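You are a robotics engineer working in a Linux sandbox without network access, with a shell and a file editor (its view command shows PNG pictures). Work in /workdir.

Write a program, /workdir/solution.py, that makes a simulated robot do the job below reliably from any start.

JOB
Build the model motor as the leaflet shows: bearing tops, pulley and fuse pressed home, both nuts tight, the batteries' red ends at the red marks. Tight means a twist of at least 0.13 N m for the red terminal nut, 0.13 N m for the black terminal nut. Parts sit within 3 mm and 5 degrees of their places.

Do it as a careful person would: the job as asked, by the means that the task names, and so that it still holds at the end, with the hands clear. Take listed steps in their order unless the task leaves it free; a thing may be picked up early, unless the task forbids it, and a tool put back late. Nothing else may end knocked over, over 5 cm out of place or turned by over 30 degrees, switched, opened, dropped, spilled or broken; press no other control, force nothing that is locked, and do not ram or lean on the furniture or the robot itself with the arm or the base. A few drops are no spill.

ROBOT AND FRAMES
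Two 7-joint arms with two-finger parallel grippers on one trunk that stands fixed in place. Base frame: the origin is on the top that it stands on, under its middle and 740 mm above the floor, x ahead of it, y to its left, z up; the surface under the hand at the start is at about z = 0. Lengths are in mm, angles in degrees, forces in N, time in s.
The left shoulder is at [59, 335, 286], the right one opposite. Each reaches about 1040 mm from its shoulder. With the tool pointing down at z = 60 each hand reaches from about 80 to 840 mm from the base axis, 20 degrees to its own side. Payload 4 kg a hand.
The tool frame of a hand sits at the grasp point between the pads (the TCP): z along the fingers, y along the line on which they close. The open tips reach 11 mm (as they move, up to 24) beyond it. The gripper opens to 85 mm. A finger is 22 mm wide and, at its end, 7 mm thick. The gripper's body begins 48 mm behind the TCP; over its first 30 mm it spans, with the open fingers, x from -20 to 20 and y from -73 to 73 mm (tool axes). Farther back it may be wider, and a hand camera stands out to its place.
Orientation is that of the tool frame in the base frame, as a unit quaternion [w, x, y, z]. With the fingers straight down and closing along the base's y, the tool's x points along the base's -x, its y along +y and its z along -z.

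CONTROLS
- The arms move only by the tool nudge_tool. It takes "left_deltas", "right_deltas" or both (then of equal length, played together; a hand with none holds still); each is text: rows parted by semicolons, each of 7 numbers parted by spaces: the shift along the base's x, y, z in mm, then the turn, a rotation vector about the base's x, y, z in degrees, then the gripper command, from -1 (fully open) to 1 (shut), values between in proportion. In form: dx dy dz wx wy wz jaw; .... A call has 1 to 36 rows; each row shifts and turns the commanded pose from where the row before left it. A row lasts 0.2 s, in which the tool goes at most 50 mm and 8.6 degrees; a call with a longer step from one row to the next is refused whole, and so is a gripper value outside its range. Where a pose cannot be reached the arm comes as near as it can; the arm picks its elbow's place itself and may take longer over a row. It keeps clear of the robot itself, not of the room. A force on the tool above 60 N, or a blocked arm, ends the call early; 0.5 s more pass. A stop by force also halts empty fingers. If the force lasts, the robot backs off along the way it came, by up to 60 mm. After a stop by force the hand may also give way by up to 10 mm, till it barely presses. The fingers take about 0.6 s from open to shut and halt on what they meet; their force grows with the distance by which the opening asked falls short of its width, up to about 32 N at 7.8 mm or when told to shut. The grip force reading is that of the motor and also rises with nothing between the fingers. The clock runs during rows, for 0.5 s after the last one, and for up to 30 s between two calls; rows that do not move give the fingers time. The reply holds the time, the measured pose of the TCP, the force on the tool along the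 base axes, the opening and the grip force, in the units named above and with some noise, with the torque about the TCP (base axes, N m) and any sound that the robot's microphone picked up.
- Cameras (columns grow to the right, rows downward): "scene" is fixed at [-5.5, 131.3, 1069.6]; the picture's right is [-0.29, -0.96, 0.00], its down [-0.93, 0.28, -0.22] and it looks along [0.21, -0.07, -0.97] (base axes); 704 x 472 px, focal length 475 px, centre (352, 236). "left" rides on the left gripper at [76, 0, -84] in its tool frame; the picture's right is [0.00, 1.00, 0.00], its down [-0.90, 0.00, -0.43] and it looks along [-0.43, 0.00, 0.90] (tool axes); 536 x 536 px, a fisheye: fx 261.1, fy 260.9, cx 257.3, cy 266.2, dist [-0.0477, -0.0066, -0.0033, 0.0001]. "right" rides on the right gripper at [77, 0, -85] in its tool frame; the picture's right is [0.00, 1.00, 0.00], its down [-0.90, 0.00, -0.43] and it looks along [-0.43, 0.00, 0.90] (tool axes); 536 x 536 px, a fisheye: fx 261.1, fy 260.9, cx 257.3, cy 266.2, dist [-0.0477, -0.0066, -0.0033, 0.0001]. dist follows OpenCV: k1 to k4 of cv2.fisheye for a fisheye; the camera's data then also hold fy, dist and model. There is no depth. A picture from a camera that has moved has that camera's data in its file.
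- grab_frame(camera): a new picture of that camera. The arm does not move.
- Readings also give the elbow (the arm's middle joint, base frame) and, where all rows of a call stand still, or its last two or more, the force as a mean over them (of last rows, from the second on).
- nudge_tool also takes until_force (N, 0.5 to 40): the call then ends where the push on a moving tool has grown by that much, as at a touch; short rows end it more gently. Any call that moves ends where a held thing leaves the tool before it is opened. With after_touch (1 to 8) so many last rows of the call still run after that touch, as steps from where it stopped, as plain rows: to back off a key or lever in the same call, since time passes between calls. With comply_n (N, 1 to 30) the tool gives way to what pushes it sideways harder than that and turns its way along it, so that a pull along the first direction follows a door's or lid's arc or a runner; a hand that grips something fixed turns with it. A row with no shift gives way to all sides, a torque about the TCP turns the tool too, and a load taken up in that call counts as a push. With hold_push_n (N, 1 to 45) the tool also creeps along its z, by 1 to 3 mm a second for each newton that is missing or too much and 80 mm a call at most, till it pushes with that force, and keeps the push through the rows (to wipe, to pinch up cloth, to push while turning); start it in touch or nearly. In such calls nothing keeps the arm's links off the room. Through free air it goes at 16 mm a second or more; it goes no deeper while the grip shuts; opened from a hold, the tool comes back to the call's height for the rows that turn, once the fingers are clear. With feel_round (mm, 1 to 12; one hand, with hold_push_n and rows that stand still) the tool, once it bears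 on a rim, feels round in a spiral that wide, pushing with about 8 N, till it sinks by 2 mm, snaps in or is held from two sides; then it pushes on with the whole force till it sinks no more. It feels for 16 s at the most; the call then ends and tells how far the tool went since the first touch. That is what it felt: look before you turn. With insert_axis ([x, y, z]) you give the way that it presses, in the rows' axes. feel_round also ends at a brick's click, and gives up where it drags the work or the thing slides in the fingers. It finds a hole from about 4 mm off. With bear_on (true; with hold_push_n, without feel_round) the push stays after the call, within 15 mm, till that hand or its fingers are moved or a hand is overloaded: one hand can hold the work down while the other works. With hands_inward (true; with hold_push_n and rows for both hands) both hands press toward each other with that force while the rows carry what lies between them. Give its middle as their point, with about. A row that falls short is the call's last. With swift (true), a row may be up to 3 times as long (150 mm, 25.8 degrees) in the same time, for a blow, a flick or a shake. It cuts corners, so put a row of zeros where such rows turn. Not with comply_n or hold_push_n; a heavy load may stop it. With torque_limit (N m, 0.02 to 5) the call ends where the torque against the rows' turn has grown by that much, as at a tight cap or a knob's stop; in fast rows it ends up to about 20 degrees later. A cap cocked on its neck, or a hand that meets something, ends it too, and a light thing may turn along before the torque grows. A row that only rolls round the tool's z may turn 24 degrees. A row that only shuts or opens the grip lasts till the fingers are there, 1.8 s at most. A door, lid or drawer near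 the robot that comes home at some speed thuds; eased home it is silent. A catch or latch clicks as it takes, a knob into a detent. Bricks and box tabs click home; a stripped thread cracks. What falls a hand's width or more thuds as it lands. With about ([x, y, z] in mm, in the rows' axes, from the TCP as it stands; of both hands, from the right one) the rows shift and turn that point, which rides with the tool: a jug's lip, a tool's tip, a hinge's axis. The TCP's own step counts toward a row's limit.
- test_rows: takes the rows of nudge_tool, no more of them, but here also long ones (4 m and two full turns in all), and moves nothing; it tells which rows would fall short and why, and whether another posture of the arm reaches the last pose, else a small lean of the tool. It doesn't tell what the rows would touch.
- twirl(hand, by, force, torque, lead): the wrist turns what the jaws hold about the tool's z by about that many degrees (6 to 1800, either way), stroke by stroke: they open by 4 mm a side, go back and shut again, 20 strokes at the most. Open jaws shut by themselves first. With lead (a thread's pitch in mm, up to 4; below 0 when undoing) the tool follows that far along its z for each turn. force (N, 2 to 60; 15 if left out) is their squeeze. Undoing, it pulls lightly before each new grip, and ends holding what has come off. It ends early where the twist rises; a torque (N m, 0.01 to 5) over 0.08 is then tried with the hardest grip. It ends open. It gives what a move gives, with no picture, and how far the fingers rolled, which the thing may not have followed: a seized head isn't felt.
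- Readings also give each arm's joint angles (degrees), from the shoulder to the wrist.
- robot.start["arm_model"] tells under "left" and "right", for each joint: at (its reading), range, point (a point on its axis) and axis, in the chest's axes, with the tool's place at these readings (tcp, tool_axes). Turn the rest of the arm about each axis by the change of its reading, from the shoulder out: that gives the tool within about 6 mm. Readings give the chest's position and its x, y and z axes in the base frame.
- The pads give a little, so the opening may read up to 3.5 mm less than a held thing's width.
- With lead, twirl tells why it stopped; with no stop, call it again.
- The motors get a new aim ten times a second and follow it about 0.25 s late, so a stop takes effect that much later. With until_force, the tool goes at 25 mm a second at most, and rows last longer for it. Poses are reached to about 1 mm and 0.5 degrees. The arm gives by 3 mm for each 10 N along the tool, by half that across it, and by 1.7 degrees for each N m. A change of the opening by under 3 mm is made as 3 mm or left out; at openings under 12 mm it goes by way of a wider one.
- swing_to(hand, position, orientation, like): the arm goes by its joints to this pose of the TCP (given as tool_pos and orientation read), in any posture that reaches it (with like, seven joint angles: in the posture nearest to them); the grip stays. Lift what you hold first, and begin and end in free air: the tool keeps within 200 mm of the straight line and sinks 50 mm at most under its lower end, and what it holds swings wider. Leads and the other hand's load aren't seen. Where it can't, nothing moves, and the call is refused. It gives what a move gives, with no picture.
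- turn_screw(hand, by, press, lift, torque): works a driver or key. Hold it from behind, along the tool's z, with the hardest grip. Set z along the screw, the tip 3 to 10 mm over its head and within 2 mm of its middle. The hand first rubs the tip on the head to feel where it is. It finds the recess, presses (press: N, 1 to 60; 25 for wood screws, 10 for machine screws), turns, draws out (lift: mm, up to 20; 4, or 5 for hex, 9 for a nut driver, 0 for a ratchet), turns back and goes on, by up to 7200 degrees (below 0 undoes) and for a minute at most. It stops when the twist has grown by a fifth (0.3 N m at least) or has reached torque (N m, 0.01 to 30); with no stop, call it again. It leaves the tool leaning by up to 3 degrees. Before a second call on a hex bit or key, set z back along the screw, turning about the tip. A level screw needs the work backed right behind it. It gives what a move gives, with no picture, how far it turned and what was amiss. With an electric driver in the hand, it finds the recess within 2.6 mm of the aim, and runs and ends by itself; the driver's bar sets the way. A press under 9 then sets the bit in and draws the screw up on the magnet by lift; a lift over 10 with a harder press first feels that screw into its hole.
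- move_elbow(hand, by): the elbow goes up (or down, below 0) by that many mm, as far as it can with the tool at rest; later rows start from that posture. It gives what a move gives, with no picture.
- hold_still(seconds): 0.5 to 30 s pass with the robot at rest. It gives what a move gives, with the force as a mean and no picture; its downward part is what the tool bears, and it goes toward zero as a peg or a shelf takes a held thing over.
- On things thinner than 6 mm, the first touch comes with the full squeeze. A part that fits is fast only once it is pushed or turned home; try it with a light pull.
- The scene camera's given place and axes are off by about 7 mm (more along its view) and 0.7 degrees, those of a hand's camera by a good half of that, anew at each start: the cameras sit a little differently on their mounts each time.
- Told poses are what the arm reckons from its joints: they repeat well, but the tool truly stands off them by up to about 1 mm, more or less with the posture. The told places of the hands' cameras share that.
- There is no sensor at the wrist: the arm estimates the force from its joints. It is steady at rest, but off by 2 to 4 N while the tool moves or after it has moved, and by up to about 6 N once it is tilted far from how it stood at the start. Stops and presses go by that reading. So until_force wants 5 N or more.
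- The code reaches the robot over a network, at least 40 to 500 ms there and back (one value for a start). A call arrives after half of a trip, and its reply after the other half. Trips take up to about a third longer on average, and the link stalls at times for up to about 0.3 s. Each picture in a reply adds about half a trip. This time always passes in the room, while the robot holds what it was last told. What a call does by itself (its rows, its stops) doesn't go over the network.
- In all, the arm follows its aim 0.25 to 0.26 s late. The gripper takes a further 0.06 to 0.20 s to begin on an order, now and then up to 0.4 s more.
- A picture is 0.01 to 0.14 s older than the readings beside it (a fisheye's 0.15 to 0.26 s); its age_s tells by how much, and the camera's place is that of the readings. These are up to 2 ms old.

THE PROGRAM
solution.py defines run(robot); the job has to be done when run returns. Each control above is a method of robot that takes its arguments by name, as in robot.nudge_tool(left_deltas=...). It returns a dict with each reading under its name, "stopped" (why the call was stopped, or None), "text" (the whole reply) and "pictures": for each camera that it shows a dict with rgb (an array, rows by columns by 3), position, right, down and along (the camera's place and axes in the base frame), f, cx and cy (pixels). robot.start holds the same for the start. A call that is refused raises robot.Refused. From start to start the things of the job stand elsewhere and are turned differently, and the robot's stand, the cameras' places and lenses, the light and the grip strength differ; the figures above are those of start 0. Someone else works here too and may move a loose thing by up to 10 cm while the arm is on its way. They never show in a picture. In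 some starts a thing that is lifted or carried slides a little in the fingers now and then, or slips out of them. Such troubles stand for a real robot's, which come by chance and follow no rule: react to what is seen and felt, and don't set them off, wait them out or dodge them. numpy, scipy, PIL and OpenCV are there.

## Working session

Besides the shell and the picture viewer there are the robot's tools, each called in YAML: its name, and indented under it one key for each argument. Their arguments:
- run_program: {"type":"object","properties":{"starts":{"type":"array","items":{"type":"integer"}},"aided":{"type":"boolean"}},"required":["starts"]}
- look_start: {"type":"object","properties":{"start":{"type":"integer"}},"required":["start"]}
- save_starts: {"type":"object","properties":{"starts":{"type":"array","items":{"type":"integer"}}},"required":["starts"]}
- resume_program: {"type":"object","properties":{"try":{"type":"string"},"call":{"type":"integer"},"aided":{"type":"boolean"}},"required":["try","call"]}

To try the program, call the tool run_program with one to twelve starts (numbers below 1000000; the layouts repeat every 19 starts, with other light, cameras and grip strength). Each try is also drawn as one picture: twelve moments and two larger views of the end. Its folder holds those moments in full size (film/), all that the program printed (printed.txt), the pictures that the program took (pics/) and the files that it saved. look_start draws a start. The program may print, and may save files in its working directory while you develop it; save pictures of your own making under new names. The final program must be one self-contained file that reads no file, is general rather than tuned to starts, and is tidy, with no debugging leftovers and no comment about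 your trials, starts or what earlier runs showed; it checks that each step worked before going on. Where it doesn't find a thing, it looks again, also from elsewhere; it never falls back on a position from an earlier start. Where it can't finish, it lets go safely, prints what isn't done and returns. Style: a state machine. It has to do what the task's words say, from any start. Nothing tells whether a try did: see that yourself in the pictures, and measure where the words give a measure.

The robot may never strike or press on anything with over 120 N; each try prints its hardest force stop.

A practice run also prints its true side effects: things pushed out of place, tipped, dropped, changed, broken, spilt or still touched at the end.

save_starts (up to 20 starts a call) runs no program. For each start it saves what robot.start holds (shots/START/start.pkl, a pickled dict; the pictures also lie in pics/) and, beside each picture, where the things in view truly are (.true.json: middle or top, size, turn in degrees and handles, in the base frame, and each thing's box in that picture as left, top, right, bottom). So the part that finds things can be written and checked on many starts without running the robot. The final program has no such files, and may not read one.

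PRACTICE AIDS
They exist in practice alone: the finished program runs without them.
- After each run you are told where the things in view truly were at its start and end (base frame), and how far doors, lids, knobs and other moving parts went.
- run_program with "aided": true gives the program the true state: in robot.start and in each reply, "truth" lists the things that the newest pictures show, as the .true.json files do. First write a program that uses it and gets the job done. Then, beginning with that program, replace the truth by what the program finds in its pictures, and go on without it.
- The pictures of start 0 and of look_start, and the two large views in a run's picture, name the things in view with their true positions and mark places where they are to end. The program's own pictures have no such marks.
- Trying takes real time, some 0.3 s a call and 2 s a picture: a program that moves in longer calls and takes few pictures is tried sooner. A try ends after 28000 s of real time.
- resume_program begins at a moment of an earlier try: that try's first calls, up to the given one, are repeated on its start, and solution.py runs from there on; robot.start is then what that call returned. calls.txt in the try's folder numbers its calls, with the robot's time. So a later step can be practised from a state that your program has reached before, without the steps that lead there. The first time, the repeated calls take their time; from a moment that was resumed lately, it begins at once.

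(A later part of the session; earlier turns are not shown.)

```bash
cd /workdir && ls runs/058_start194 | head -30; cat tmp/ends.py; cat tmp/endfit.py; cat src/k_job.py
```

```text
calls.txt
ck
film
film.png
log.txt
pics
printed.txt
rec.pkl
solution.py
v
import re,sys,numpy as np
def parse(path):
    out={}
    for l in open(path):
        s,r=l.split(':',1)
        out[int(s)]=[(n.strip(),np.array(eval(p)),float(t)) for n,p,t in re.findall(r'([a-z ]+) middle (\[.*?\]), turned (-?[\d.]+)',r)]
    return out
if __name__=='__main__':
  rows={}
  for s,th in parse(sys.argv[1]).items():
    _,b,y=th[0]; c,sn=np.cos(np.radians(y)),np.sin(np.radians(y)); R=np.array([[c,sn,0],[-sn,c,0],[0,0,1]])
    for n,p,t in th[1:]:
        q=R@(p-b*(1,1,0)); k=n
        if n in('bearing post','bearing top'): k+=' F' if q[0]>0 else ' R'
        if n=='brush holder': k+=' red' if q[1]>26 else ' black'
        if 'battery' in n: k+=' F' if q[0]>-37 else ' R'
        rows.setdefault(k,[]).append(f"{q[0]:6.1f},{q[1]:5.1f},{q[2]:2.0f},{(t-y+180)%360-180:4.0f}")
  for k,v in rows.items(): print(f"{k:22s}",' |'.join(v))
"""endfit.py endsfile runprefix: measure end state from the last 4 pictures"""
from off import *
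sys.path.insert(0,'/workdir/tmp'); from ends import parse
import json
st=pickle.load(open(sorted(glob.glob('/workdir/shots/*/start.pkl'))[0],'rb'))
def lastviews(run,n=4):
    fs=sorted((f for f in glob.glob(f'/workdir/runs/{run}/pics/*.png') if 'scene' not in f),key=lambda f:int(os.path.basename(f).split('_')[0]))[-n:]
    out=[]
    for f in fs:
        cam=os.path.basename(f)[:-4].split('_')[1]; p=json.load(open(f[:-3]+'json')); p['rgb']=cv2.imread(f)[:,:,::-1]
        mount=inverse(tool_pose(st,cam))@camera_pose(st['pictures'][cam])
        out.append(View(p,Lens(),[(hand_shape(85),camera_pose(p)@inverse(mount),1.0)]))
    return out
tiles=[]
for s,th in parse(sys.argv[1]).items():
    V=lastviews(f'{sys.argv[2]}_start{s}'); B=pose((*th[0][1][:2],0),turn(EZ,th[0][2]))
    parts=[(x.kind.shape,B@x.seat,0.7) for x in STEPS]
    for v in V:
        for doubt,spread in ((6,(6,6,6,2,2,2)),(2,(4,4,4,2,2,2)),(1.5,(2,2,2,1,1,1))):
            f=fit(BASE.shape,B,[v],spread,reaches([v],B[:3,3],doubt),parts)
            v.lens.correction=inverse(v.told)@B@inverse(f.frame)@v.camera
    line=f'{s}:'
    for x in STEPS:
        if x.name not in('rear battery','front battery','fuse','pulley','armature'): continue
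        others=[(BASE.shape,B,0.7)]+[p for p,y in zip(parts,STEPS) if y is not x]
        f=fit(x.kind.shape,B@x.seat,V,(2,2,1,2,2,3),(5,3,2,1.5,1.5),others,basis=B[:3,:3])
        m=apply(inverse(B)@f.frame,x.kind.shape.middle)
        line+=f' {x.name[:7]} {np.round(m,1)} {f.support:.2f};'
    print(line)
    for v in V[:2]: tiles.append(label(crop(v,[],apply(B,(0,0,35)),250,390),str(s)))
save('/workdir/tmp/a.png',sheet(tiles,4))


# ---------------------------------------------------------------------------
# The job: a state machine whose states are methods that return the next state
# ---------------------------------------------------------------------------

SURVEYS = [
    [(340, 130), (130, 150), (320, 360), (340, -130), (130, -150), (320, -360), (330, -590), (150, -530)],
    [(430, 270), (230, 260), (160, 480), (400, 0), (430, -270), (220, -270), (230, -470), (430, -500)],
    [(520, 350), (330, 520), (60, 200), (150, 0), (60, -200), (520, -350), (250, -740), (500, -680)],
]
ATTEMPTS, LANDED, THIN = 10, 1.7, 8.0


class Job:
    def __init__(self, robot):
        self.sounds = []
        self.arms = [Arm(robot, name, self.sounds) for name in ("left", "right")]
        self.room = Room(self.arms)
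        self.bench = Bench(self.room)
        self.fast, self.failures, self.hints = set(), Counter(), []
        self.step = self.part = self.plan = self.held = self.last_seen = self.spot = None
        self.sights, self.regrasps = [], Counter()

    def run(self, state):
        while state is not None:
            trace('state', self, state)
            try:
                state = state()
            except Trouble as trouble:
                name = self.step.name if self.step else "looking"
                print(f"{name}: {trouble}")
                trace('TROUBLE', trouble)
                self.failures[name] += 1
                state = self.recover if self.failures[name] < ATTEMPTS else self.finish

    def is_done(self, step):
        return step.name in self.bench.built and (step.finish is None or step.name in self.fast)

    # Finding the kit

    def survey(self):
        """Map the table, find the base, and calibrate both hand cameras on it."""
        bench = self.bench
        bench.views = []
        for places in SURVEYS:
            bench.sweep(places)
            if bench.views:
                self.room.measure(bench.views)
                if bench.find_base(bench.views):
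                    break
        else:
            raise Trouble("the base is not to be seen")
        for arm in sorted(self.arms, key=self.room.is_parked):
            bench.calibrate(arm)
        bench.sweep([p for p in SURVEYS[0] if all(np.hypot(*(v.eye[:2] - p)) > 110 for v in bench.views)])
        self.room.measure(bench.views)
        bench.seek()
        bench.map_ground()
        return self.take_stock

    def take_stock(self):
        """Make sure of every loose part; seek missing ones near the hints, all over, and among their look-alikes."""
        bench = self.bench
        if self.step is not None:
            bench.beds = BEDS if self.failures[self.step.name] > 2 else BEDS[:2]
        places = [hint[:2] + by for hint in self.hints for by in ((0, 0), (-50, 50), (40, -60))]
        bench.gather(places + [place for survey in SURVEYS[1:] + SURVEYS[:1] for place in survey])
        for part in bench.loose:
            if bench.lookalikes(part.kind) & set(bench.missing()):
                part.score = 0.0
        bench.gather([])
        bench.views = []
        return self.choose

    # Taking a part

    def choose(self):
        """Take the next step of the leaflet, and the loose part that suits it best."""
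        if "pop" in self.sounds:
            self.fast -= {step.name for step in STEPS if step.finish != "tighten"}
        self.sounds.clear()
        self.step = next((step for step in STEPS if not self.is_done(step)), None)
        if self.step is None:
            return self.inspect
        if self.step.name in self.bench.built:
            return getattr(self, self.step.finish)
        if self.bench.is_pinned(self.step):
            return self.finish
        parts = [part for part in self.bench.loose if part.kind is self.step.kind]
        if not parts:
            self.failures[self.step.name] += 1
            self.bench.decoys = [decoy for decoy in self.bench.decoys if decoy.misses >= 2]
            raise Trouble("the part has not been found")
        plans = [(plan_carry(part.kind, pick_station(self.bench, part), seat_station(self.bench, self.step, part),
                             self.arms), part) for part in parts]
        self.plan, self.part = min(plans, key=lambda p: (p[0].cost if p[0] else 99) + 3 * p[1].misses
                                   - 200 * self.bench.on_base(p[1].middle))
        return self.sight

    def sight(self):
        """Look at the part with the hand that is to take it, from another side than that hand will hover on.

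        If no hand is chosen yet, or that picture leaves a doubt, look from three sides."""
        bench, part, plan, view = self.bench, self.part, self.plan, None
        if plan is not None:
            tool = backed(plan.pick.frame @ plan.grasp, HOVER)
            ray, yaw = unit(part.middle - (tool @ plan.arm.mount)[:3, 3]), heading(tool[:3, 1]) - 90
            rotations = [downward(yaw + a, lean) for a in (0, 30, -30) for lean in (12, 0, 20, 30, -10)]
            view = bench.look_at(part.middle, 165, [plan.arm], [r for r in rotations if slope(r @ SIGHT, ray) > 15])
        self.sights = list(filter(None, [view]))
        if view is None or not self.refind():
            view = view or bench.look_at(part.middle, 165, rotations=[downward(yaw, 12) for yaw in range(0, 360, 30)])
            self.sights = bench.look_twice(part.middle, earlier=filter(None, [view]))
            if not self.refind():
                self.lose()
        return self.prepare

    def refind(self):
        """Measure the part in the pictures just taken; tells whether they show it about where it was.

        A part that is easily confused has to show more plainly once the fingers have failed on it."""
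        bench, part = self.bench, self.part
        floor, others = bench.floor_at(part.middle), bench.blockers(part)
        found = identify(part.kind, self.sights, part.middle, floor, others, part.frame, part.trust)
        trace('refind', found and (round(found.score, 2), np.round(found.middle, 1), np.round(gap(part.kind.nearest(found.frame, part.frame), part.frame), 1), round(part.kind.foot(found.frame), 1)))
        if found is None or found.score < 0.4 * (part.kind.rigour if part.misses or len(part.bumps) else 1):
            return False
        if found.score < 0.75 and bench.is_mistaken(found, self.sights, others):
            return False
        frame = unreversed(found.frame, self.sights) if part.kind is FUSE else found.frame
        part.frame = part.kind.nearest(steady(part.kind, self.sights, frame, others), part.frame)
        trace('part', part)
        return True

    def lose(self):
        self.bench.loose.remove(self.part)
        self.bench.decoys.append(self.part)
        self.hints = [self.part.middle]
        raise Trouble("the part is not where it was")

    def prepare(self):
        """Plan the carry: straight to the seat, or first to a spot where the part can be taken better."""
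        bench, part, step = self.bench, self.part, self.step
        source = pick_station(bench, part, bench.clutter(self.sights[0], part.middle))
        toll = 0.8 + self.regrasps[step.name]
        if toll > ATTEMPTS:
            raise Trouble("no grasp is good enough")
        self.plan, direct = plan_route(bench, part, source, seat_station(bench, step, part), toll)
        if self.plan is None:
            part.bumps = NOTHING
            raise Trouble("there is no way to take the part")
        self.spot = None if direct else self.plan.place
        trace('plan', self.plan.arm.name, round(self.plan.cost, 2), round(self.plan.width, 1), round(self.plan.pick.opening), [round(slope(-(s.frame @ self.plan.grasp)[:3, 2])) for s in (self.plan.pick, self.plan.place)], np.round(self.plan.grasp[:3, 3], 1), '' if direct else 'STAGE')
        return self.approach

    def approach(self):
        """Hover over the part and measure it from there; plan again if it lies otherwise."""
        part, plan, arm = self.part, self.plan, self.plan.arm
        self.room.rise(arm)
        arm.open_to(FULL_OPENING if plan.pick.opening > 60 else 60)
        self.room.travel(arm, backed(plan.pick.frame @ plan.grasp, HOVER), plan.pick.joints)
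        self.sights.append(arm.look())
        if not self.refind():
            self.lose()
        distance, angle = gap(part.kind.nearest(part.frame, plan.pick.frame), plan.pick.frame)
        if max(distance / 3.5, angle / 8) < len(self.sights) / 2:
            return self.pick
        if len(self.sights) > 5:
            raise Trouble("the pictures do not agree on how the part lies")
        return self.prepare

    def pick(self):
        """Close the fingers on the part and lift it; one that is caught in its seat is first drawn out."""
        part, plan, arm = self.part, self.plan, self.plan.arm
        frame = part.kind.nearest(part.frame, plan.pick.frame)
        tool = frame @ plan.grasp
        arm.open_to(plan.pick.opening)
        arm.slide(backed(tool, 30))
        if arm.probe(tool, 3.0) or np.ptp(part.cloud[:, 2]) < THIN and arm.probe(shifted(tool, -9 * EZ), 0.8):
            trace('touched', np.round(apply(inverse(tool), arm.tool[:3, 3]), 1), overlap(arm.tool, plan.width, part.cloud), arm.lowest(arm.tool))
            if min(overlap(arm.tool, plan.width, part.cloud), part.cloud[:, 2].max() - arm.lowest(arm.tool)) < 3.2:
                part.bumps = np.vstack([part.bumps, apply(arm.tool, finger_ends(plan.pick.opening))])
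                arm.slide(backed(arm.tool, HOVER), 8)
                raise Trouble("a finger met something on its way down")
            arm.nudge([np.r_[EZ, 0, 0, 0]])
        arm.open_to(0)
        trace('closed', arm.width, plan.width, np.round(apply(inverse(tool), arm.tool[:3, 3]), 1))
        if not plan.width - 4 < arm.width < plan.width + 2:
            self.miss()
        self.held = self.measure_grasp(frame)
        self.bench.loose.remove(part)
        self.hints = [part.middle]
        arm.load = apply(self.held, corners(part.kind.shape.low, part.kind.shape.high))
        trace('inhand', self)
        if np.linalg.norm(part.middle - Part(part.kind, self.bench.goal(self.step)).middle) < self.step.depth + 2:
            arm.slide(shifted(arm.tool, -self.bench.way(self.step) * (self.step.depth + 4)), 3)
        arm.slide(shifted(arm.tool, 25 * EZ), 6)
        return self.carry if self.spot is None else self.set_down

    def measure_grasp(self, frame):
        """How a part that lay at a frame sits in the hand, from a picture taken before it is lifted."""
        arm, kind = self.plan.arm, self.part.kind
        held, view = inverse(arm.tool) @ frame, arm.look()
        held[1, 3] = inverse(self.plan.grasp)[1, 3]
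        found = max((fit(kind.shape, arm.tool @ held, [view], (1.2, 0.3, 0.1, 0.3, 0.3, 0.3), widths,
                         basis=arm.tool[:3, :3]) for widths in ((5, 3.5, 2.5, 1.5), (2.5, 2, 1.5))),
                    key=lambda f: f.support)
        trace('grasp', round(found.support, 2), np.round(apply(inverse(arm.tool) @ found.frame, kind.shape.middle) - apply(held, kind.shape.middle), 2))
        if found.support < 0.3 and not self.part.misses:
            self.miss()
        return inverse(arm.tool) @ found.frame if found.support > 0.45 else held

    def miss(self):
        """Let go after a grasp that failed; what is missed twice with empty fingers is no part."""
        part, arm = self.part, self.plan.arm
        part.misses += 1 if arm.width < 3 else 0.1
        if arm.width > self.plan.width + 2:
            part.bumps = np.vstack([part.bumps] + [apply(arm.tool, finger_ends(arm.width, back)) for back in (0, 3)])
        arm.open_to(self.plan.pick.opening)
        arm.slide(backed(arm.tool, HOVER), 8)
        if part.misses >= 2:
            self.bench.loose.remove(part)
            self.bench.decoys.append(part)
        raise Trouble("the fingers did not close on the part")

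    # Carrying it

    def holds(self):
        return self.held is not None and self.plan.arm.width > 2.5

    def check_hold(self, view, way=-EZ, most=13):
        """Make sure that the part is still held, and note how far it has slid that way in the fingers."""
        arm, kind = self.plan.arm, self.part.kind
        self.hints = [self.hints[0], (self.hints[0] + arm.tool[:3, 3]) / 2, arm.tool[:3, 3]]
        if not self.holds():
< truncated lines 296-322 >
...eck_hold(view)
        return self.bench.track_base([view], [(self.step.kind.shape, arm.tool @ self.held, 1.0)])

    def stand_at(self, station):
        """Where the hand, holding the part as it does, best stands at a station; None if nowhere."""
        arm, grasp = self.plan.arm, inverse(self.held)
        bearing = Bearing(grasp[:3, :3], self.plan.width, grasp[None, :3, 3], np.zeros(1))
        found = station.stands(bearing, [arm], np.inf).get(arm)
        return found and found[1][0]

    def carry(self):
        """Take the part over its seat and line it up."""
        arm, step, plan = self.plan.arm, self.step, self.plan
        hover = shifted(plan.place.frame @ plan.grasp, -self.bench.way(step) * (step.depth + 7))
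        self.room.travel(arm, self.room.raised(arm, hover), plan.place.joints)
        if not self.observe():
            self.bench.regain_base()
            raise Trouble("the base has been moved")
        arm.slide(shifted(self.seated(), -self.bench.way(step) * (step.depth + 8)), 12)
        return self.insert

    def set_down(self):
        """Stand the held part on a free spot, to take it again from there."""
        bench, part, arm = self.bench, self.part, self.plan.arm
        stations = (table_station(bench, part, lying(part.kind, rest, spot), floor) for floor in (-1, -20)
                    for rest in part.kind.stands + [part.frame[:3, :3]] for spot in bench.free_spots(part, 6))
        stand, self.spot = self.spot or next(filter(None, map(self.stand_at, stations)), None), None
        if stand is None:
            raise Trouble("there is no free spot to set the part down")
        self.regrasps[self.step.name] += 1
        self.room.travel(arm, self.room.raised(arm, stand.frame @ inverse(self.held)), stand.joints)
        self.check_hold(arm.look())
        tool = stand.frame @ inverse(self.held)
        arm.slide(shifted(tool, 22 * EZ))
        arm.probe(shifted(tool, -4 * EZ))
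        part.frame = arm.tool @ self.held
        trace('set', part.kind.foot(part.frame))
        bench.loose.append(Part(part.kind, shifted(part.frame, -part.kind.foot(part.frame) * EZ), trust=1.15))
        self.let_go(stand.opening)
        return self.choose

    def let_go(self, opening):
        arm = self.plan.arm
        arm.open_to(opening)
        arm.load, self.held, self.hints = NOTHING, None, []
        with suppress(Trouble):
            arm.slide(backed(arm.tool, 25), 6)

    # Putting it in place

    def insert(self):
        """Slide the part in, feeling for the opening if it lands on the rim."""
        arm, step, way = self.plan.arm, self.step, self.bench.way(self.step)
        if not self.observe():
            raise Trouble("the base is not to be seen")
        arm.slide(shifted(self.seated(), -way * (step.depth + 3)), 2)
        trace('lined', np.round(arm.tool[:3, 3] - self.seated()[:3, 3] + way * (step.depth + 3), 2))
        self.sounds.clear()
        methods = {PULLEY: self.thread_on, RED_NUT: self.start_nut, BLACK_NUT: self.start_nut, FUSE: self.plug_in}
        if not methods.get(step.kind, self.lower_in)(arm, way):
            arm.slide(shifted(arm.tool, -way * (step.depth + 8)), 3)
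            raise Trouble("the part would not go in")
        if "snap" in self.sounds:
            self.fast.add(step.name)
        self.last_seen = arm.tool @ self.held
        self.bench.built[step.name] = step.seat
        self.let_go(max(self.plan.place.opening, arm.width))
        return self.verify

    def shortfall(self, expected):
        """How far the held part is from its seat; if that is not as expected, it may have slid."""
        arm, way = self.plan.arm, self.bench.way(self.step)
        excess = (self.seated() - arm.tool)[:3, 3] @ way - expected
        if not -3 < excess < LANDED or not self.holds():
            self.check_hold(arm.look(), -EZ * np.sign(excess), abs(excess) + 1)
        trace('short', round((self.seated() - arm.tool)[:3, 3] @ way, 1), 'of', self.step.depth, np.round((arm.tool - self.seated())[:2, 3], 2))
        return (self.seated() - arm.tool)[:3, 3] @ way

    def lower_in(self, arm, way):
        step = self.step
        arm.probe(shifted(self.seated(), way * (-step.drop or 3)), 1.5)
        short = self.shortfall(step.drop)
        for spiral, enough in ((2.5, step.drop + LANDED), (4, max(step.depth - 3.5, step.drop + LANDED))):
            if short > enough and "snap" not in self.sounds:
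                arm.push(way, FEEL, 3, feel_round=spiral)
                short = self.shortfall(step.drop)
        if "snap" in self.sounds:
            return True
        if not -4 < short < max(min(step.depth - 3, 7), step.drop + LANDED):
            return False
        if step.finish == "press":
            arm.probe(shifted(arm.tool, 24 * way), force=PRESS)
        return True

    def thread_on(self, arm, way):
        """Slide the pulley over the shaft's end, feeling for it with pushes too light to move the base."""
        step, across = self.step, np.array([np.cross(way, EZ), EZ])
        for offset in ((0, 0), (0, 0), (0, -1.3), (0, 1.3), (1.3, 0), (-1.3, 0), (0, -2.6), (0, 2.6)):
            line = shifted(self.seated(), offset @ across)
            arm.slide(shifted(line, -way * (step.depth + 3)), 2)
            arm.probe(shifted(line, -way * step.drop))
            trace('short', round((line - arm.tool)[:3, 3] @ way, 1), 'of', step.depth, offset, np.round(across @ (arm.tool - line)[:3, 3], 2))
            if (line - arm.tool)[:3, 3] @ way < 5.5:
                return True
            arm.slide(shifted(line, -way * (step.depth + 3)), 2)
            self.check_hold(arm.look())
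        return False

    def plug_in(self, arm, way):
        """Feel for the slot with light touches, and push the fuse home where it sinks below the rim."""
        across, rim = self.bench.base.frame[:3, :2], self.step.depth - 0.6
        for offset in ((0, 0), (0, 1.5), (0, -1.5), (0, 0), (1.7, 0), (-1.7, 0), (0, 3), (0, -3), (0, 0)):
            line = shifted(self.seated(), across @ offset)
            arm.slide(shifted(arm.tool, way * ((line - arm.tool)[:3, 3] @ way - rim - 4)), 2)
            arm.slide(shifted(line, -way * (rim + 4)), 2)
            arm.probe(line)
            arm.push(way, FEEL, 4)
            short = (line - arm.tool)[:3, 3] @ way
            trace('felt', offset, round(short, 1), np.round((arm.tool[:3, 3] - self.seated()[:3, 3]) @ across, 1))
            rim = max(rim, short)
            if short < rim - 1:
                break
        if self.holds():
            arm.push(way, PRESS + 2, 10)
            arm.push(way, TOUCH, 5)
        trace('pushed', offset, np.round((arm.tool[:3, 3] - self.seated()[:3, 3]) @ self.bench.base.frame[:3, :3], 2), self.sounds)
        return "snap" in self.sounds

    def start_nut(self, arm, way):
        """Stand the nut on its stud and give it its first turn; one that finds no thread is upside down."""
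        arm.probe(shifted(self.seated(), way))
        short = self.shortfall(self.step.depth)
        if short < 1:
            middle = pose(self.part.kind.shape.middle)
            flip = middle @ pose(rotation=ON_HEAD) @ inverse(middle)
            self.held, self.part.frame = self.held @ flip, self.part.frame @ flip
        if not 1 <= short < self.step.depth + 6:
            return False
        arm.twirl(360)
        return True

    def verify(self):
        """See from two sides, and in doubt from two more, that the step's part is in its seat."""
        bench, step = self.bench, self.step
        part, views = bench.placed(step), []
        top = np.array([*part.middle[:2], part.cloud[:, 2].max()])
        for _ in range(2):
            views = bench.look_twice(top, 160, views, bench.blockers(step)[1:] if top[2] < 50 else None)
            if not bench.track_base(views):
                bench.regain_base()
            seated, found = bench.check(step, views, self.last_seen, self.is_done(step))
            if seated:
                return self.choose
        self.unbuild()
        if is_borne_out(found):
            bench.loose.append(Part(step.kind, found.frame, SURE))
        raise Trouble("the part is not in its seat")

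    def unbuild(self):
        """Count the step's part as missing, and likely to lie near its seat."""
        self.hints = [self.bench.placed(self.step).middle]
        del self.bench.built[self.step.name]
        self.fast.discard(self.step.name)

    # Making it fast

    def bring_hand(self, stances, width):
        """Bring the handiest hand over the best of some tool poses, given in the base's frame."""
        bench, options = self.bench, []
        tools = [bench.base.frame @ stance for stance in stances]
        obstacles = bench.obstacles(tools[0][:3, 3], 230, self.step)
        clear = [min(hand_clearance(shifted(tool, z * EZ), width, obstacles) for z in (0, 15)) for tool in tools]
        for arm in self.arms:
            options += [(cost + self.room.is_parked(arm) / 2 - min(room, 6) / 3, arm, stance, joints)
                        for stance, room, joints, cost in zip(stances, clear, *self.room.postures(arm, tools))
                        if room > 0.5 and np.isfinite(cost)]
        if not options:
            raise Trouble("no hand can get at the part")
        _, arm, stance, joints = min(options, key=lambda option: option[0])
        self.room.rise(arm)
        arm.open_to(max(width, 60))
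        self.room.travel(arm, self.room.raised(arm, bench.base.frame @ stance), joints)
        if not bench.track_base([arm.look()]):
            bench.regain_base()
            raise Trouble("the base has been moved")
        arm.open_to(width)
        self.last_seen = bench.goal(self.step)
        return arm, bench.base.frame @ stance

    def press(self):
        """Press the part home with the tips of the shut fingers."""
        step = self.step
        place = [*self.bench.built[step.name][:2, 3], step.seat[2, 3] + step.kind.shape.high[2] + fingertip(0)]
        arm, tool = self.bring_hand([pose(place, downward(yaw)) for yaw in range(0, 360, 30)], 0)
        arm.slide(shifted(tool, 10 * EZ), 12)
        pressed = arm.probe(shifted(tool, -30 * EZ), force=PRESS)
        trace('pressed', pressed, arm.tool[2, 3] - tool[2, 3])
        arm.slide(shifted(tool, 25 * EZ), 8)
        if not pressed:
            self.unbuild()
            raise Trouble("the fingertips met nothing")
        self.fast.add(step.name)
        return self.verify

    def pinch(self):
        """Squeeze the pulley home against the end of the commutator, so that the posts bear no load."""
        bench, step, way = self.bench, self.step, self.bench.way(self.step)
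        short = np.clip((bench.goal(step) - bench.placed(step).frame)[:3, 3] @ way, 0, step.depth)
        opening = min(HUB_SPAN + short + 13, FULL_OPENING)
        x, y, _ = apply(bench.built["armature"], (46.2 + (HUB_SPAN + short) / 2, 0, 0))
        stances = [pose((x, y + side * (PAD_HALF_WIDTH + 5.3), AXIS_Z - 7 + fingertip(HUB_SPAN)), downward(yaw))
                   for side in BOTH for yaw in (90, 270)]
        arm, tool = self.bring_hand(stances, opening)
        outward = unit(np.cross(way, EZ))
        outward *= np.sign(outward @ (tool[:3, 3] - self.last_seen[:3, 3]))
        for aside in (0, 0.8, 1.6):
            arm.slide(shifted(tool, 28 * EZ + aside * outward), 12)
            arm.probe(shifted(tool, aside * outward), 2.0)
            trace('pinch', aside, short, arm.tool[2, 3] - tool[2, 3], (arm.tool[:3, 3] - tool[:3, 3]) @ outward)
            if arm.tool[2, 3] < tool[2, 3] + 3:
                arm.slide(shifted(arm.tool, way * short / 2), 2)
                arm.open_to(HUB_SPAN - 9)
                break
        span = arm.width
        trace('span', span)
        arm.open_to(max(HUB_SPAN + 13, span))
        arm.slide(shifted(arm.tool, 35 * EZ), 8)
        if "snap" not in self.sounds and abs(span - HUB_SPAN) > 0.8:
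            self.failures[step.name] += 1
        else:
            self.fast.add(step.name)
        if self.failures[step.name] >= ATTEMPTS:
            raise Trouble("the pulley would not go home")
        return self.verify

    def tighten(self):
        """Run the nut down till it resists, and again to prove that it turns no further."""
        step = self.step
        place = [*step.seat[:2, 3], step.seat[2, 3] + 4.5 + fingertip(18)]
        arm, tool = self.bring_hand([pose(place, downward(yaw)) for yaw in range(0, 360, 30)], 28)
        arm.slide(shifted(tool, 22 * EZ), 12)
        arm.probe(tool, 2.0)
        for _ in range(6 if arm.tool[2, 3] < tool[2, 3] + 4 else 0):
            rolled, resisted = arm.twirl(1800)
            if resisted and rolled < 20:
                self.fast.add(step.name)
                break
        arm.slide(shifted(arm.tool, 30 * EZ), 8)
        if step.name not in self.fast:
            self.failures[step.name] += 2
        if self.failures[step.name] >= ATTEMPTS:
            raise Trouble("the nut would not come tight")
        return self.verify

    # Troubles and the end

    def recover(self):
        """Lift the hands clear; go on with a part that is still held, else take stock again."""
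        if self.held is not None and not self.holds():
            self.plan.arm.load, self.held = NOTHING, None
            self.regrasps.clear()
        for arm in self.arms:
            self.room.rise(arm)
        if not all(arm.calibrated for arm in self.arms):
            return self.survey
        if self.held is None:
            return self.take_stock
        return self.set_down

    def inspect(self):
        """Look the whole motor over; any step that is found amiss is taken up again."""
        bench, views = self.bench, []
        for _ in range(4):
            views += filter(None, [bench.look_at(bench.base.middle, 200, rotations=ALL_ROUND, unlike=views)])
        if not views or not bench.track_base(views):
            bench.regain_base()
            raise Trouble("the base has been moved")
        for step in STEPS:
            self.step, self.last_seen = step, bench.placed(step).frame
            if not bench.check(step, views, self.last_seen, True)[0]:
                self.verify()
        return self.finish

    def finish(self):
        """Let go of anything still held, take the hands away, and say what is not done."""
        with suppress(Trouble):
            if self.holds():
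                self.set_down()
        for arm in self.arms:
            with suppress(Trouble):
                if len(arm.load):
                    arm.probe(shifted(arm.tool, -EZ * (arm.lowest(arm.tool) + 3)), 8)
                    self.let_go(min(self.plan.width + 10, FULL_OPENING))
            with suppress(Trouble):
                self.room.park(arm)
        undone = [step.name for step in STEPS if not self.is_done(step)]
        print("Not done: " + ", ".join(undone) if undone else "The motor is built.")


def run(robot):
    job = Job(robot)
    job.run(job.survey)
```

```bash
cd /workdir && for s in 185 187 188 189 190 191 192 193 194 195 196 205; do echo "== $s: $(grep -v '^$' runs/058_start$s/printed.txt | tr '\n' '|' | cut -c1-400)"; done; cat sl lg
```

```text
== 185: yoke: the right arm fell 16 mm short|fuse: the fingers did not close on the part|fuse: the part is not where it was|forced reject front battery|forced reject front battery|front battery: the part is not in its seat|The motor is built.|
== 187: forced reject front battery|forced reject front battery|front battery: the part is not in its seat|The motor is built.|
== 188: forced reject rear battery|forced reject rear battery|rear battery: the part is not in its seat|The motor is built.|
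== 189: forced reject rear battery|forced reject rear battery|rear battery: the part is not in its seat|rear battery: there is no way to take the part|The motor is built.|
== 190: red magnet: the left arm was stopped in row 4 (left hand): the held thing left the tool; the commanded pose is now the measured one|The motor is built.|
== 191: front bearing top: the left arm was stopped in row 4 (left hand): the held thing left the tool; the commanded pose is now the measured one|forced reject rear battery|forced reject rear battery|rear battery: the part is not in its seat|front battery: the right arm was stopped in row 4 (right hand): the held thing left the tool; the commanded pose is now the measured one|The motor is built.|
== 192: red side brush holder: the left arm was stopped in row 1 (left hand): the held thing left the tool; the commanded pose is now the measured one|fuse: the left arm was stopped (left hand): the held thing left the tool; the commanded pose is now the measured one|forced reject rear battery|forced reject rear battery|rear battery: the part is not in its seat|The motor is built.|
== 193: forced reject rear battery|forced reject rear battery|rear battery: the part is not in its seat|The motor is built.|
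== 194: front post: the fingers did not close on the part|black nut: there is no free way for the left arm|forced reject front battery|forced reject front battery|front battery: the part is not in its seat|The motor is built.|
== 195: yoke: the part is not where it was|yoke: the part has not been found|forced reject front battery|forced reject front battery|front battery: the part is not in its seat|The motor is built.|
== 196: The motor is built.|
== 205: red nut: the part has not been found|forced reject rear battery|forced reject rear battery|rear battery: the part is not in its seat|The motor is built.|
#!/bin/bash
# sl run step [extra-exclude] : log from the first sight of a step
n=$(grep -m1 "== sight $2" runs/$1/log.txt | sed -E 's/^\[([0-9]+).*/\1/'); ./lg $1 $n 99999 "== (sight|prepare|approach|choose|carry|insert|recover|take)|steady|base 0\.[5-9]|stop |first|stock|T part${3:+|$3}"
#!/bin/bash
# lg run from to [exclude-regex]
awk -v a=${2:-0} -v b=${3:-99999} '{ if (match($0,/^\[[0-9]+ /)) n=substr($0,2,RLENGTH-2)+0; if (n>=a && n<=b) print }' /workdir/runs/$1/log.txt | grep -Ev "${4:-== (sight|prepare|approach|choose|carry|insert|recover)|steady|T part|base 0\.[5-9]}" | sed -E 's/^\[([0-9]+) [0-9]+s\]/\1/; s/array//g; s/  +/ /g; s/([0-9]\.[0-9]{2})[0-9]+/\1/g' | cut -c1-170
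```

```bash
cd /workdir && cat src/i_bench.py
```

```text
# ---------------------------------------------------------------------------
# What is known of the things on the table, and the looks that keep it up to date
# ---------------------------------------------------------------------------

CLUTTER_HEIGHT, SEATED = 12.0, 2.6
LOOKING = [downward(yaw, lean) for yaw in range(0, 360, 30) for lean in (0, 12, 30)]
ALL_ROUND = [downward(yaw, lean) @ turn(EX, roll) for yaw in range(0, 360, 30)
             for lean, roll in ((0, 0), (12, 0), (35, 0), (10, 25), (10, -25))]

# Where a part may lie, the likeliest first: whether over the base, about how high, and whether on other things.
BEDS = [(False, FLOOR, False), (True, PLATE + 2, False), (False, 12, True), (True, 32, True)]


def around(point, reach, cell=3):
    return Grid(np.asarray(point) - reach, np.asarray(point) + reach, cell)


def level(frame):
    return pose((*frame[:2, 3], 0), turn(EZ, heading(frame[:3, 0])))


class Bench:
    """The base with what is built on it, the loose parts, and the other things in the way."""

    def __init__(self, room):
        self.room = room
        self.base, self.loose, self.built = None, [], {}
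        self.views, self.decoys, self.beds = [], [], BEDS[:1]
        self.ground = Grid((-30, -1000), (640, 760), 3)
        self.rough = np.ones(self.ground.size, bool)
        self.fixtures = NOTHING

    def placed(self, step):
        return Part(step.kind, self.base.frame @ self.built[step.name])

    def goal(self, step):
        """The frame that a step's part is to have, given how the part that takes it stands."""
        seat = step.seat
        if step.host in self.built:
            change = self.built[step.host] @ inverse(STEP[step.host].seat)
            seat = pose((*apply(change, seat[:3, 3])[:2], seat[2, 3]), level(change)[:3, :3] @ seat[:3, :3])
        return self.base.frame @ seat

    def way(self, step):
        return self.base.frame[:3, :3] @ step.way

    def is_pinned(self, step):
        """Whether a later step's part has been built over the seat of this one."""
        lifted = Part(step.kind, shifted(self.goal(step), 8 * EZ))
        return any(self.placed(later).share_in(lifted) > 0
                   for later in STEPS[STEPS.index(step) + 1:] if later.name in self.built)

    def things(self, but=None):
        """The base and all parts; but may name one of them, or a step, to be left out."""
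        return ([thing for thing in (self.base, *self.loose) if thing is not None and thing is not but]
                + [self.placed(step) for step in STEPS if step.name in self.built and step is not but])

    def blockers(self, but=None):
        return [thing.blocker for thing in self.things(but)]

    def missing(self):
        wanted = [step.kind for step in STEPS if step.name not in self.built]
        for part in self.loose:
            if part.kind in wanted:
                wanted.remove(part.kind)
        return wanted

    def obstacles(self, point, reach, but=None):
        """Points on all solid things that a hand working at a point could meet."""
        points = np.vstack([self.fixtures, self.room.low_points()] + [thing.cloud for thing in self.things(but)])
        distances = np.linalg.norm(points - point, axis=1)
        points = points[(distances < reach) & (points[:, 2] > 0.2 * distances - 10)]
        points = points[np.argsort(-points[:, 2])]
        return points[np.unique(np.round(points / 2).astype(int) @ (1 << 24, 1 << 12, 1), return_index=True)[1]]

    def clutter(self, view, point):
        """Points on the rims, nests and cloths that a view shows round a point."""
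        points = around(point, 60, 1.5).points(CLUTTER_HEIGHT - 4).reshape(-1, 3)
        points = points[sample(view.roughness, view.project(points)) > 0.06]
        behind = view.at_height(view.project(points), TABLE)
        points = points[view.sees(behind, [(thing.kind.shape, thing.frame, 2.5) for thing in self.things()])]
        return np.vstack([points * (1, 1, 0) + EZ * z for z in (CLUTTER_HEIGHT - 5, CLUTTER_HEIGHT)])

    def on_table(self, point):
        off_stands = np.hypot(*(self.room.fixed[:, :2] - point[:2]).T).min() - 35
        return min(self.room.off_leaflet(point), self.room.off_walls(point), off_stands) > 0

    def on_base(self, point):
        return (np.abs(apply(inverse(self.base.frame), point))[:2] < BASE.shape.high[:2]).all()

    def floor_at(self, point):
        return PLATE + 2 if self.on_base(point) else FLOOR

    # Looking

    def look_at(self, point, distance, arms=None, rotations=LOOKING, unlike=(), others=None):
        """Take a picture of a point with an empty hand, if possible from another side than the given
        views and not from behind the others, in a cramped place from farther off; None if no hand can."""
        def drawback(camera):
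            turned = min((gap(camera, v.camera)[1] for v in unlike), default=0)
            aside = min((slope(unit(camera[:3, 3] - point), unit(v.eye - point)) for v in unlike), default=0)
            hidden = any(shape.hides(*(apply(inverse(frame), p) for p in (camera[:3, 3], [point])), 3)[0]
                         for shape, frame, _ in others or ())
            return 5 * hidden - min(turned, 70) / 15 - min(aside, 25) / 7

        point = np.asarray(point, float)
        obstacles, options = self.obstacles(point, 400), []
        for farther in (0, 50, 100):
            options += [(cost + farther / 30 + self.room.is_parked(arm) + drawback(tool @ arm.mount), arm, tool, joints)
                        for arm in arms or self.room.arms if not len(arm.load)
                        for cost, tool, joints in self.room.viewpoints(arm, point, distance + farther, rotations)]
            options.sort(key=lambda option: option[0])
            clear = [*itertools.islice((o for o in options if hand_clearance(o[2], FULL_OPENING, obstacles) > 15), 5)]
            if len(clear) >= 4:
                break
        for _, arm, tool, joints in clear:
            with suppress(Refusal):
                self.room.rise(arm)
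                arm.open_to(FULL_OPENING)
                self.room.travel(arm, tool, joints)
                return arm.look()
        return None

    def look_twice(self, point, distance=170, earlier=(), others=None):
        """Pictures of a point from two more sides, added to the earlier ones."""
        views = list(earlier)
        for _ in range(2):
            views += filter(None, [self.look_at(point, distance, unlike=views, others=others)])
        if not views:
            raise Refusal("no camera can be brought there")
        return views

    def sweep(self, places, distance=260):
        """Add pictures of those of the places that are on the table to the views."""
        for x, y in places:
            if self.room.sides[0] + 110 < y < self.room.sides[1] - 110:
                self.views = self.views[-27:] + list(filter(None, [self.look_at((x, y, 0), distance)]))

    # The base

    def find_base(self, views):
        """Search the views, one at a time, for the base; tells whether it was found."""
        grid, found = Grid((60, -600), (540, 600), 8), []
        for place in itertools.islice(filter(self.on_table, spots(BASE, views, grid, TABLE)), 3):
            for view in best_views(views, place, 80, 2):
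                found += [locate_base(view, frame) for frame in guesses(BASE, [view], place, TABLE)]
        trace('find_base', [(round(f.support, 2), np.round(f.frame[:3, 3])) for f in found])
        best = max(found, key=lambda f: f.support, default=None)
        if best is None or best.support < 0.35:
            return False
        self.base = Part(BASE, level(best.frame))
        return True

    def track_base(self, views, others=()):
        """Refit the base in new views; tells whether it still stands about where it did."""
        others = [*others, *self.blockers(self.base)]
        for doubt in (2.5, 8):
            found = fit(BASE.shape, self.base.frame, views, (doubt, doubt, 1, 0.3, 0.3, doubt),
                        reaches(views, self.base.middle, doubt), others, level(self.base.frame))
            trace('base', round(found.support, 2), np.round(found.frame[:3, 3] - self.base.frame[:3, 3], 2), round(found.frame[2, 3], 1))
            if found.support > (0.4 if gap(found.frame, self.base.frame)[0] < 1.5 else 0.5):
                self.base.frame = found.frame
                return True
        return False

    def regain_base(self):
        """Find the base again after it has been moved."""
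        views = self.look_twice(self.base.middle, 260)
        if not (self.find_base(views) and self.track_base(self.look_twice(self.base.middle, 200))):
            raise Trouble("the base is not to be seen")

    def calibrate(self, arm):
        """Learn how an arm's camera sits by looking at the base from several sides."""
        views = []
        for _ in range(9):
            view = self.look_at(apply(self.base.frame, EZ * PLATE), 185, [arm], ALL_ROUND, views)
            if view is None:
                continue
            before = self.base.frame
            if locate_base(view, before).support < 0.4 and self.find_base([view]):
                if gap(before, self.base.frame)[0] > 8:
                    views, self.views = [], []
            views.append(view)
            frame = calibrate(arm.lens, views, self.base.frame) if len(views) >= 5 else None
            if frame is not None:
                self.base.frame, arm.calibrated = frame, True
                self.views += views
                return
        raise Trouble(f"the {arm.name} camera could not be calibrated on the base")

    # The loose parts

    def lookalikes(self, kind):
        """The other kinds of the same colour that are still to be built in."""
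        return {step.kind for step in STEPS if step.kind.colour == kind.colour and step.name not in self.built} - {kind}

    def is_mistaken(self, part, views, others):
        """Whether a look-alike explains better what the views show of a part."""
        floor = self.floor_at(part.middle)
        rivals = (identify(kind, views, part.middle, floor, others) for kind in self.lookalikes(part.kind))
        return any(rival.score > part.score and rival.overlaps(part) for rival in filter(None, rivals))

    def select(self, found, views):
        """The best of some finds that are missing parts and leave room for each other."""
        wanted, taken, others = self.missing(), [], self.blockers()
        for part in sorted(found, key=lambda p: -p.score):
            if part.kind in wanted and not any(map(part.overlaps, taken)) and not self.is_mistaken(part, views, others):
                wanted.remove(part.kind)
                taken.append(part)
        return taken

    def search(self, views, grid, leads=()):
        """The missing parts that the views show on a grid, or where some leads lie."""
        wanted, found, taken = self.missing(), [], []
        for on_base, floor, askew in self.beds:
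            known = self.things(self.base if on_base else None)
            for kind in dict.fromkeys(wanted):
                barred = [decoy for decoy in self.decoys if decoy.kind is kind]
                barred += [thing for thing in known if not askew or kind.colour in thing.kind.shape.colours]
                places = [lead.middle for lead in leads if lead.kind is kind] + list(spots(kind, views, grid, floor))
                found += candidates(kind, wanted.count(kind), views,
                                    filter(self.on_base if on_base else self.on_table, places),
                                    barred, [thing.blocker for thing in known], floor, askew)
            taken = self.select(found, views)
            trace('search', floor, [(p.kind.name, round(p.score, 2), np.round(p.middle)) for p in taken if len(self.beds) > 1])
            if any(part.score >= SURE for part in taken):
                break
        return taken

    def seek(self):
        """Search the views for the parts that are still missing."""
        while self.missing() and self.views:
            found = self.search(self.views, self.ground)
            self.loose += found
            if not found:
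                break

    def examine(self, part):
        """Look closely at a doubtful part from two sides, and keep what is found there."""
        self.loose.remove(part)
        with suppress(Refusal):
            views = self.look_twice(part.middle)
            for thing in self.search(views, around(part.middle, 130), [part]):
                if np.linalg.norm(thing.middle - part.middle) < 25 and thing.score > 0.5:
                    thing.score = max(thing.score, SURE)
                if thing.score >= SURE:
                    self.loose.append(thing)
        if not any(thing.overlaps(part) for thing in self.loose):
            self.decoys.append(part)

    def gather(self, places):
        """Examine the doubtful parts, and look at the places, three at a time, while any part is missing."""
        for _ in range(40):
            trace('stock', [(p.kind.name, round(p.score, 2), np.round(p.middle)) for p in self.loose if p.score < SURE], [k.name for k in self.missing()])
            doubtful = [part for part in self.loose if part.score < SURE]
            if doubtful:
                self.examine(doubtful[0])
            elif self.missing() and places:
                self.sweep(places[:3], 220)
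                places = places[3:]
            else:
                break
            self.seek()

    def map_ground(self):
        """Note where the table is not known to be bare, and the stands that the armature lies on."""
        rough, weights = self.ground.mosaic(self.views, 3, lambda v: np.float32(v.roughness > 0.035))
        table = self.ground.mosaic(self.views, 0, lambda v: v.likeness("table"))[0]
        self.rough = (rough > 0.25) | (weights < 0.02) | (table < 0.4)
        for part in self.loose:
            if part.kind is ARMATURE and ARMATURE.foot(part.frame) > 7:
                self.fixtures = apply(pose(part.frame[:3, 3], level(part.frame)[:3, :3]), STANDS.cloud)

    def free_spots(self, part, count=3):
        """Places on bare ground, well apart, where a part may be set down; the handiest first."""
        taken = self.rough.copy()
        for points in [self.fixtures] + [thing.cloud for thing in self.things()]:
            taken[self.ground.cells(points)] = True
        room = cv2.distanceTransform(np.uint8(~taken), cv2.DIST_L2, 5) * self.ground.cell - part.kind.shape.radius
        points = self.ground.points(TABLE)
        remoteness = np.hypot(points[..., 0] - 300, 0.4 * points[..., 1])
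        merit = np.where(room > 8, np.minimum(room, 45) - remoteness / 6, -np.inf)
        found = []
        while len(found) < count and np.isfinite(merit.max()):
            found.append(points.reshape(-1, 3)[merit.argmax()])
            merit[np.linalg.norm(points - found[-1], axis=2) < 130] = -np.inf
        return found

    # The built parts

    def check(self, step, views, last_seen, finished):
        """Measure a part that should be in its seat; gives whether it is, and the best fit.

        A part that is not yet finished may stand short of its seat. The fits start in the seat, where the
        part was last seen, short of the seat, and caught on the rim on each side."""
        kind, way, others = step.kind, self.way(step), self.blockers(step)
        goal = self.goal(step)
        last_seen, slack = kind.nearest(last_seen, goal), 0.0 if finished else max(step.depth - 2, 6)
        marks, basis, widths = corners(kind.shape.low, kind.shape.high), self.base.frame[:3, :3], (5, 3, 2, 1.5)
        on_rims = [pose(goal[:3, 3] + 4 * side - 2 * way, turn(np.cross(side, EZ), lean) @ goal[:3, :3])
                   for axis, lean in zip(basis.T, (7, 4)) for side in (axis, -axis)]
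        starts = [(1.0, last_seen), (1.0, shifted(goal, -4 * way))] + [(0.92, start) for start in on_rims]

        def error(frame):
            misses = apply(kind.nearest(frame, goal), marks) - apply(goal, marks)
            return np.linalg.norm(misses + way * np.clip(-misses.mean(0) @ way, 0, slack), axis=1).max()
        fits = [(1.15, fit(kind.shape, goal, views, (0.6, 0.6, 0.15, 0.3, 0.3, 1), widths, others, basis=basis))]
        for trust, start in starts:
            found = fit(kind.shape, start, views, (2, 2, 2, 2, 2, 3), widths, others, basis=basis)
            if (found.frame - goal)[:3] @ (*kind.shape.middle, 1) @ way < 1.5:
                fits.append((trust, found))
        best = max(fits, key=lambda f: f[0] * f[1].support)[1]
        trace('check', step.name, [(round(f.support, 2), round(float(error(f.frame)), 1)) for _, f in fits], np.round(apply(inverse(self.base.frame), kind.nearest(best.frame, goal)[:3, 3]) - step.seat[:3, 3], 1))
        seated = is_borne_out(best) and error(best.frame) < SEATED
        if seated:
            self.built[step.name] = inverse(self.base.frame) @ kind.nearest(best.frame, goal)
        return seated, best
```

```bash
cd /workdir && for s in 185 187 188 189 190 191 192 193 194 195 196 205; do echo "== $s"; grep "check" runs/058_start$s/log.txt | tail -16 | grep -E "battery|fuse|pulley|armature" | sed -E 's/array//g; s/  +/ /g' | cut -c1-200 | sed -E 's/\[\(.*\)\]/../'; done; cat runs/058_start194/printed.txt | tail -5; tail -3 runs/058_start194/calls.txt | cut -c1-200
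```

```text
== 185
[1027 1845s] check armature .. [0.1 0.2 0.3]
[1027 1847s] check pulley .. [ 0.5 -0.3 0.1]
[1027 1851s] check fuse .. [ 0.1 -0.4 0.1]
[1027 1852s] check rear battery .. [-0.4 0.8 0. ]
[1027 1853s] check front battery .. [ 2. -0.2 -0.1]
== 187
[1018 1873s] check armature .. [-0. -0.4 0.1]
[1018 1876s] check pulley .. [ 0.1 -0.4 0.1]
[1018 1880s] check fuse .. [-0.1 0. -0. ]
[1018 1881s] check rear battery .. [ 0.4 0.2 -0.1]
[1018 1882s] check front battery .. [ 1.2 0.7 -0.1]
== 188
[964 1965s] check armature .. [-0.1 0. 0.3]
[964 1967s] check pulley .. [ 0.4 -0.3 0.2]
[964 1970s] check fuse .. [ 0.1 -0.3 0.1]
[964 1970s] check rear battery .. [-0.5 -0.2 0.1]
[964 1971s] check front battery .. [-0.5 1.3 -0.1]
== 189
[1090 2235s] check armature .. [0.2 0.2 0.5]
[1090 2236s] check pulley .. [ 0.4 -0.2 0.2]
[1090 2237s] check fuse .. [-0.2 -0.6 0. ]
[1090 2237s] check rear battery .. [-0.6 -0.8 0.1]
[1090 2237s] check front battery .. [-1.2 -0. 0.8]
[1099 2245s] check front battery .. [-0.4 -0.4 -0.1]
== 190
[1115 2177s] check armature .. [-0.3 0.1 0.2]
[1115 2177s] check pulley .. [-0. -0.6 0.1]
[1115 2178s] check fuse .. [ 0.1 -0.5 -0. ]
[1115 2179s] check rear battery .. [ 1.3 0.7 -0.1]
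[1115 2179s] check front battery .. [ 0.4 1. -0.1]
== 191
[1038 2096s] check armature .. [ 0.3 -0.2 0.1]
[1038 2098s] check pulley .. [0.6 0.2 0.2]
[1038 2101s] check fuse .. [ 0.3 -0.5 -0. ]
[1038 2102s] check rear battery .. [-0.5 -0.5 -0.1]
[1038 2102s] check front battery .. [ 0.9 0.7 -0.1]
== 192
[1107 2024s] check armature .. [ 0.8 -0.5 0.2]
[1107 2024s] check pulley .. [ 1.3 -0.5 -0. ]
[1107 2026s] check fuse .. [ 0.3 -0.5 0.1]
[1107 2026s] check rear battery .. [ 1.9 1. -0.2]
[1107 2026s] check front battery .. [-0.7 -0.3 -0.1]
== 193
[999 1778s] check armature .. [ 0.6 0. -0. ]
[999 1782s] check pulley .. [ 0.7 -0.7 0.2]
[999 1789s] check fuse .. [ 0. -0. 0.]
[999 1790s] check rear battery .. [-0.1 -0.3 -0.2]
[999 1791s] check front battery .. [ 0.4 -0.3 -0.1]
== 194
[1127 2187s] check armature .. [0.2 0.4 0.1]
[1127 2188s] check pulley .. [0.5 0.4 0.2]
[1127 2190s] check fuse .. [ 0.1 -0.4 0. ]
[1127 2190s] check rear battery .. [-0.8 0.2 -0.1]
[1127 2191s] check front battery .. [ 1.7 1.6 -0. ]
== 195
[1196 2319s] check armature .. [-0.2 0.3 0.2]
[1196 2320s] check pulley .. [ 0.2 -0.4 0.1]
[1196 2321s] check fuse .. [ 0. -0.5 -0. ]
[1196 2321s] check rear battery .. [ 0.1 -0.7 -0.1]
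[1196 2321s] check front battery .. [ 1.7 0.3 -0.1]
== 196
[1060 2176s] check armature .. [ 0.6 -0.3 0.3]
[1060 2177s] check pulley .. [ 1.1 -0.4 0.1]
[1060 2178s] check fuse .. [ 0.2 -0.1 0. ]
[1060 2178s] check rear battery .. [ 0.8 -0.2 -0. ]
[1060 2178s] check front battery .. [-0.8 -0. -0.1]
== 205
[1046 1731s] check armature .. [-0.3 -0.3 0.2]
[1046 1736s] check pulley .. [ 0. -0.5 0.1]
[1046 1744s] check fuse .. [-0.4 -0.2 0. ]
[1046 1746s] check rear battery .. [ 0.4 0.3 -0. ]
[1046 1747s] check front battery .. [-0.6 -1.4 -0. ]
black nut: there is no free way for the left arm
forced reject front battery
forced reject front battery
front battery: the part is not in its seat
The motor is built.
1127 2529.7 s grab_frame
1128 2534.6 s nudge_tool
1129 2538.1 s swing_to
```

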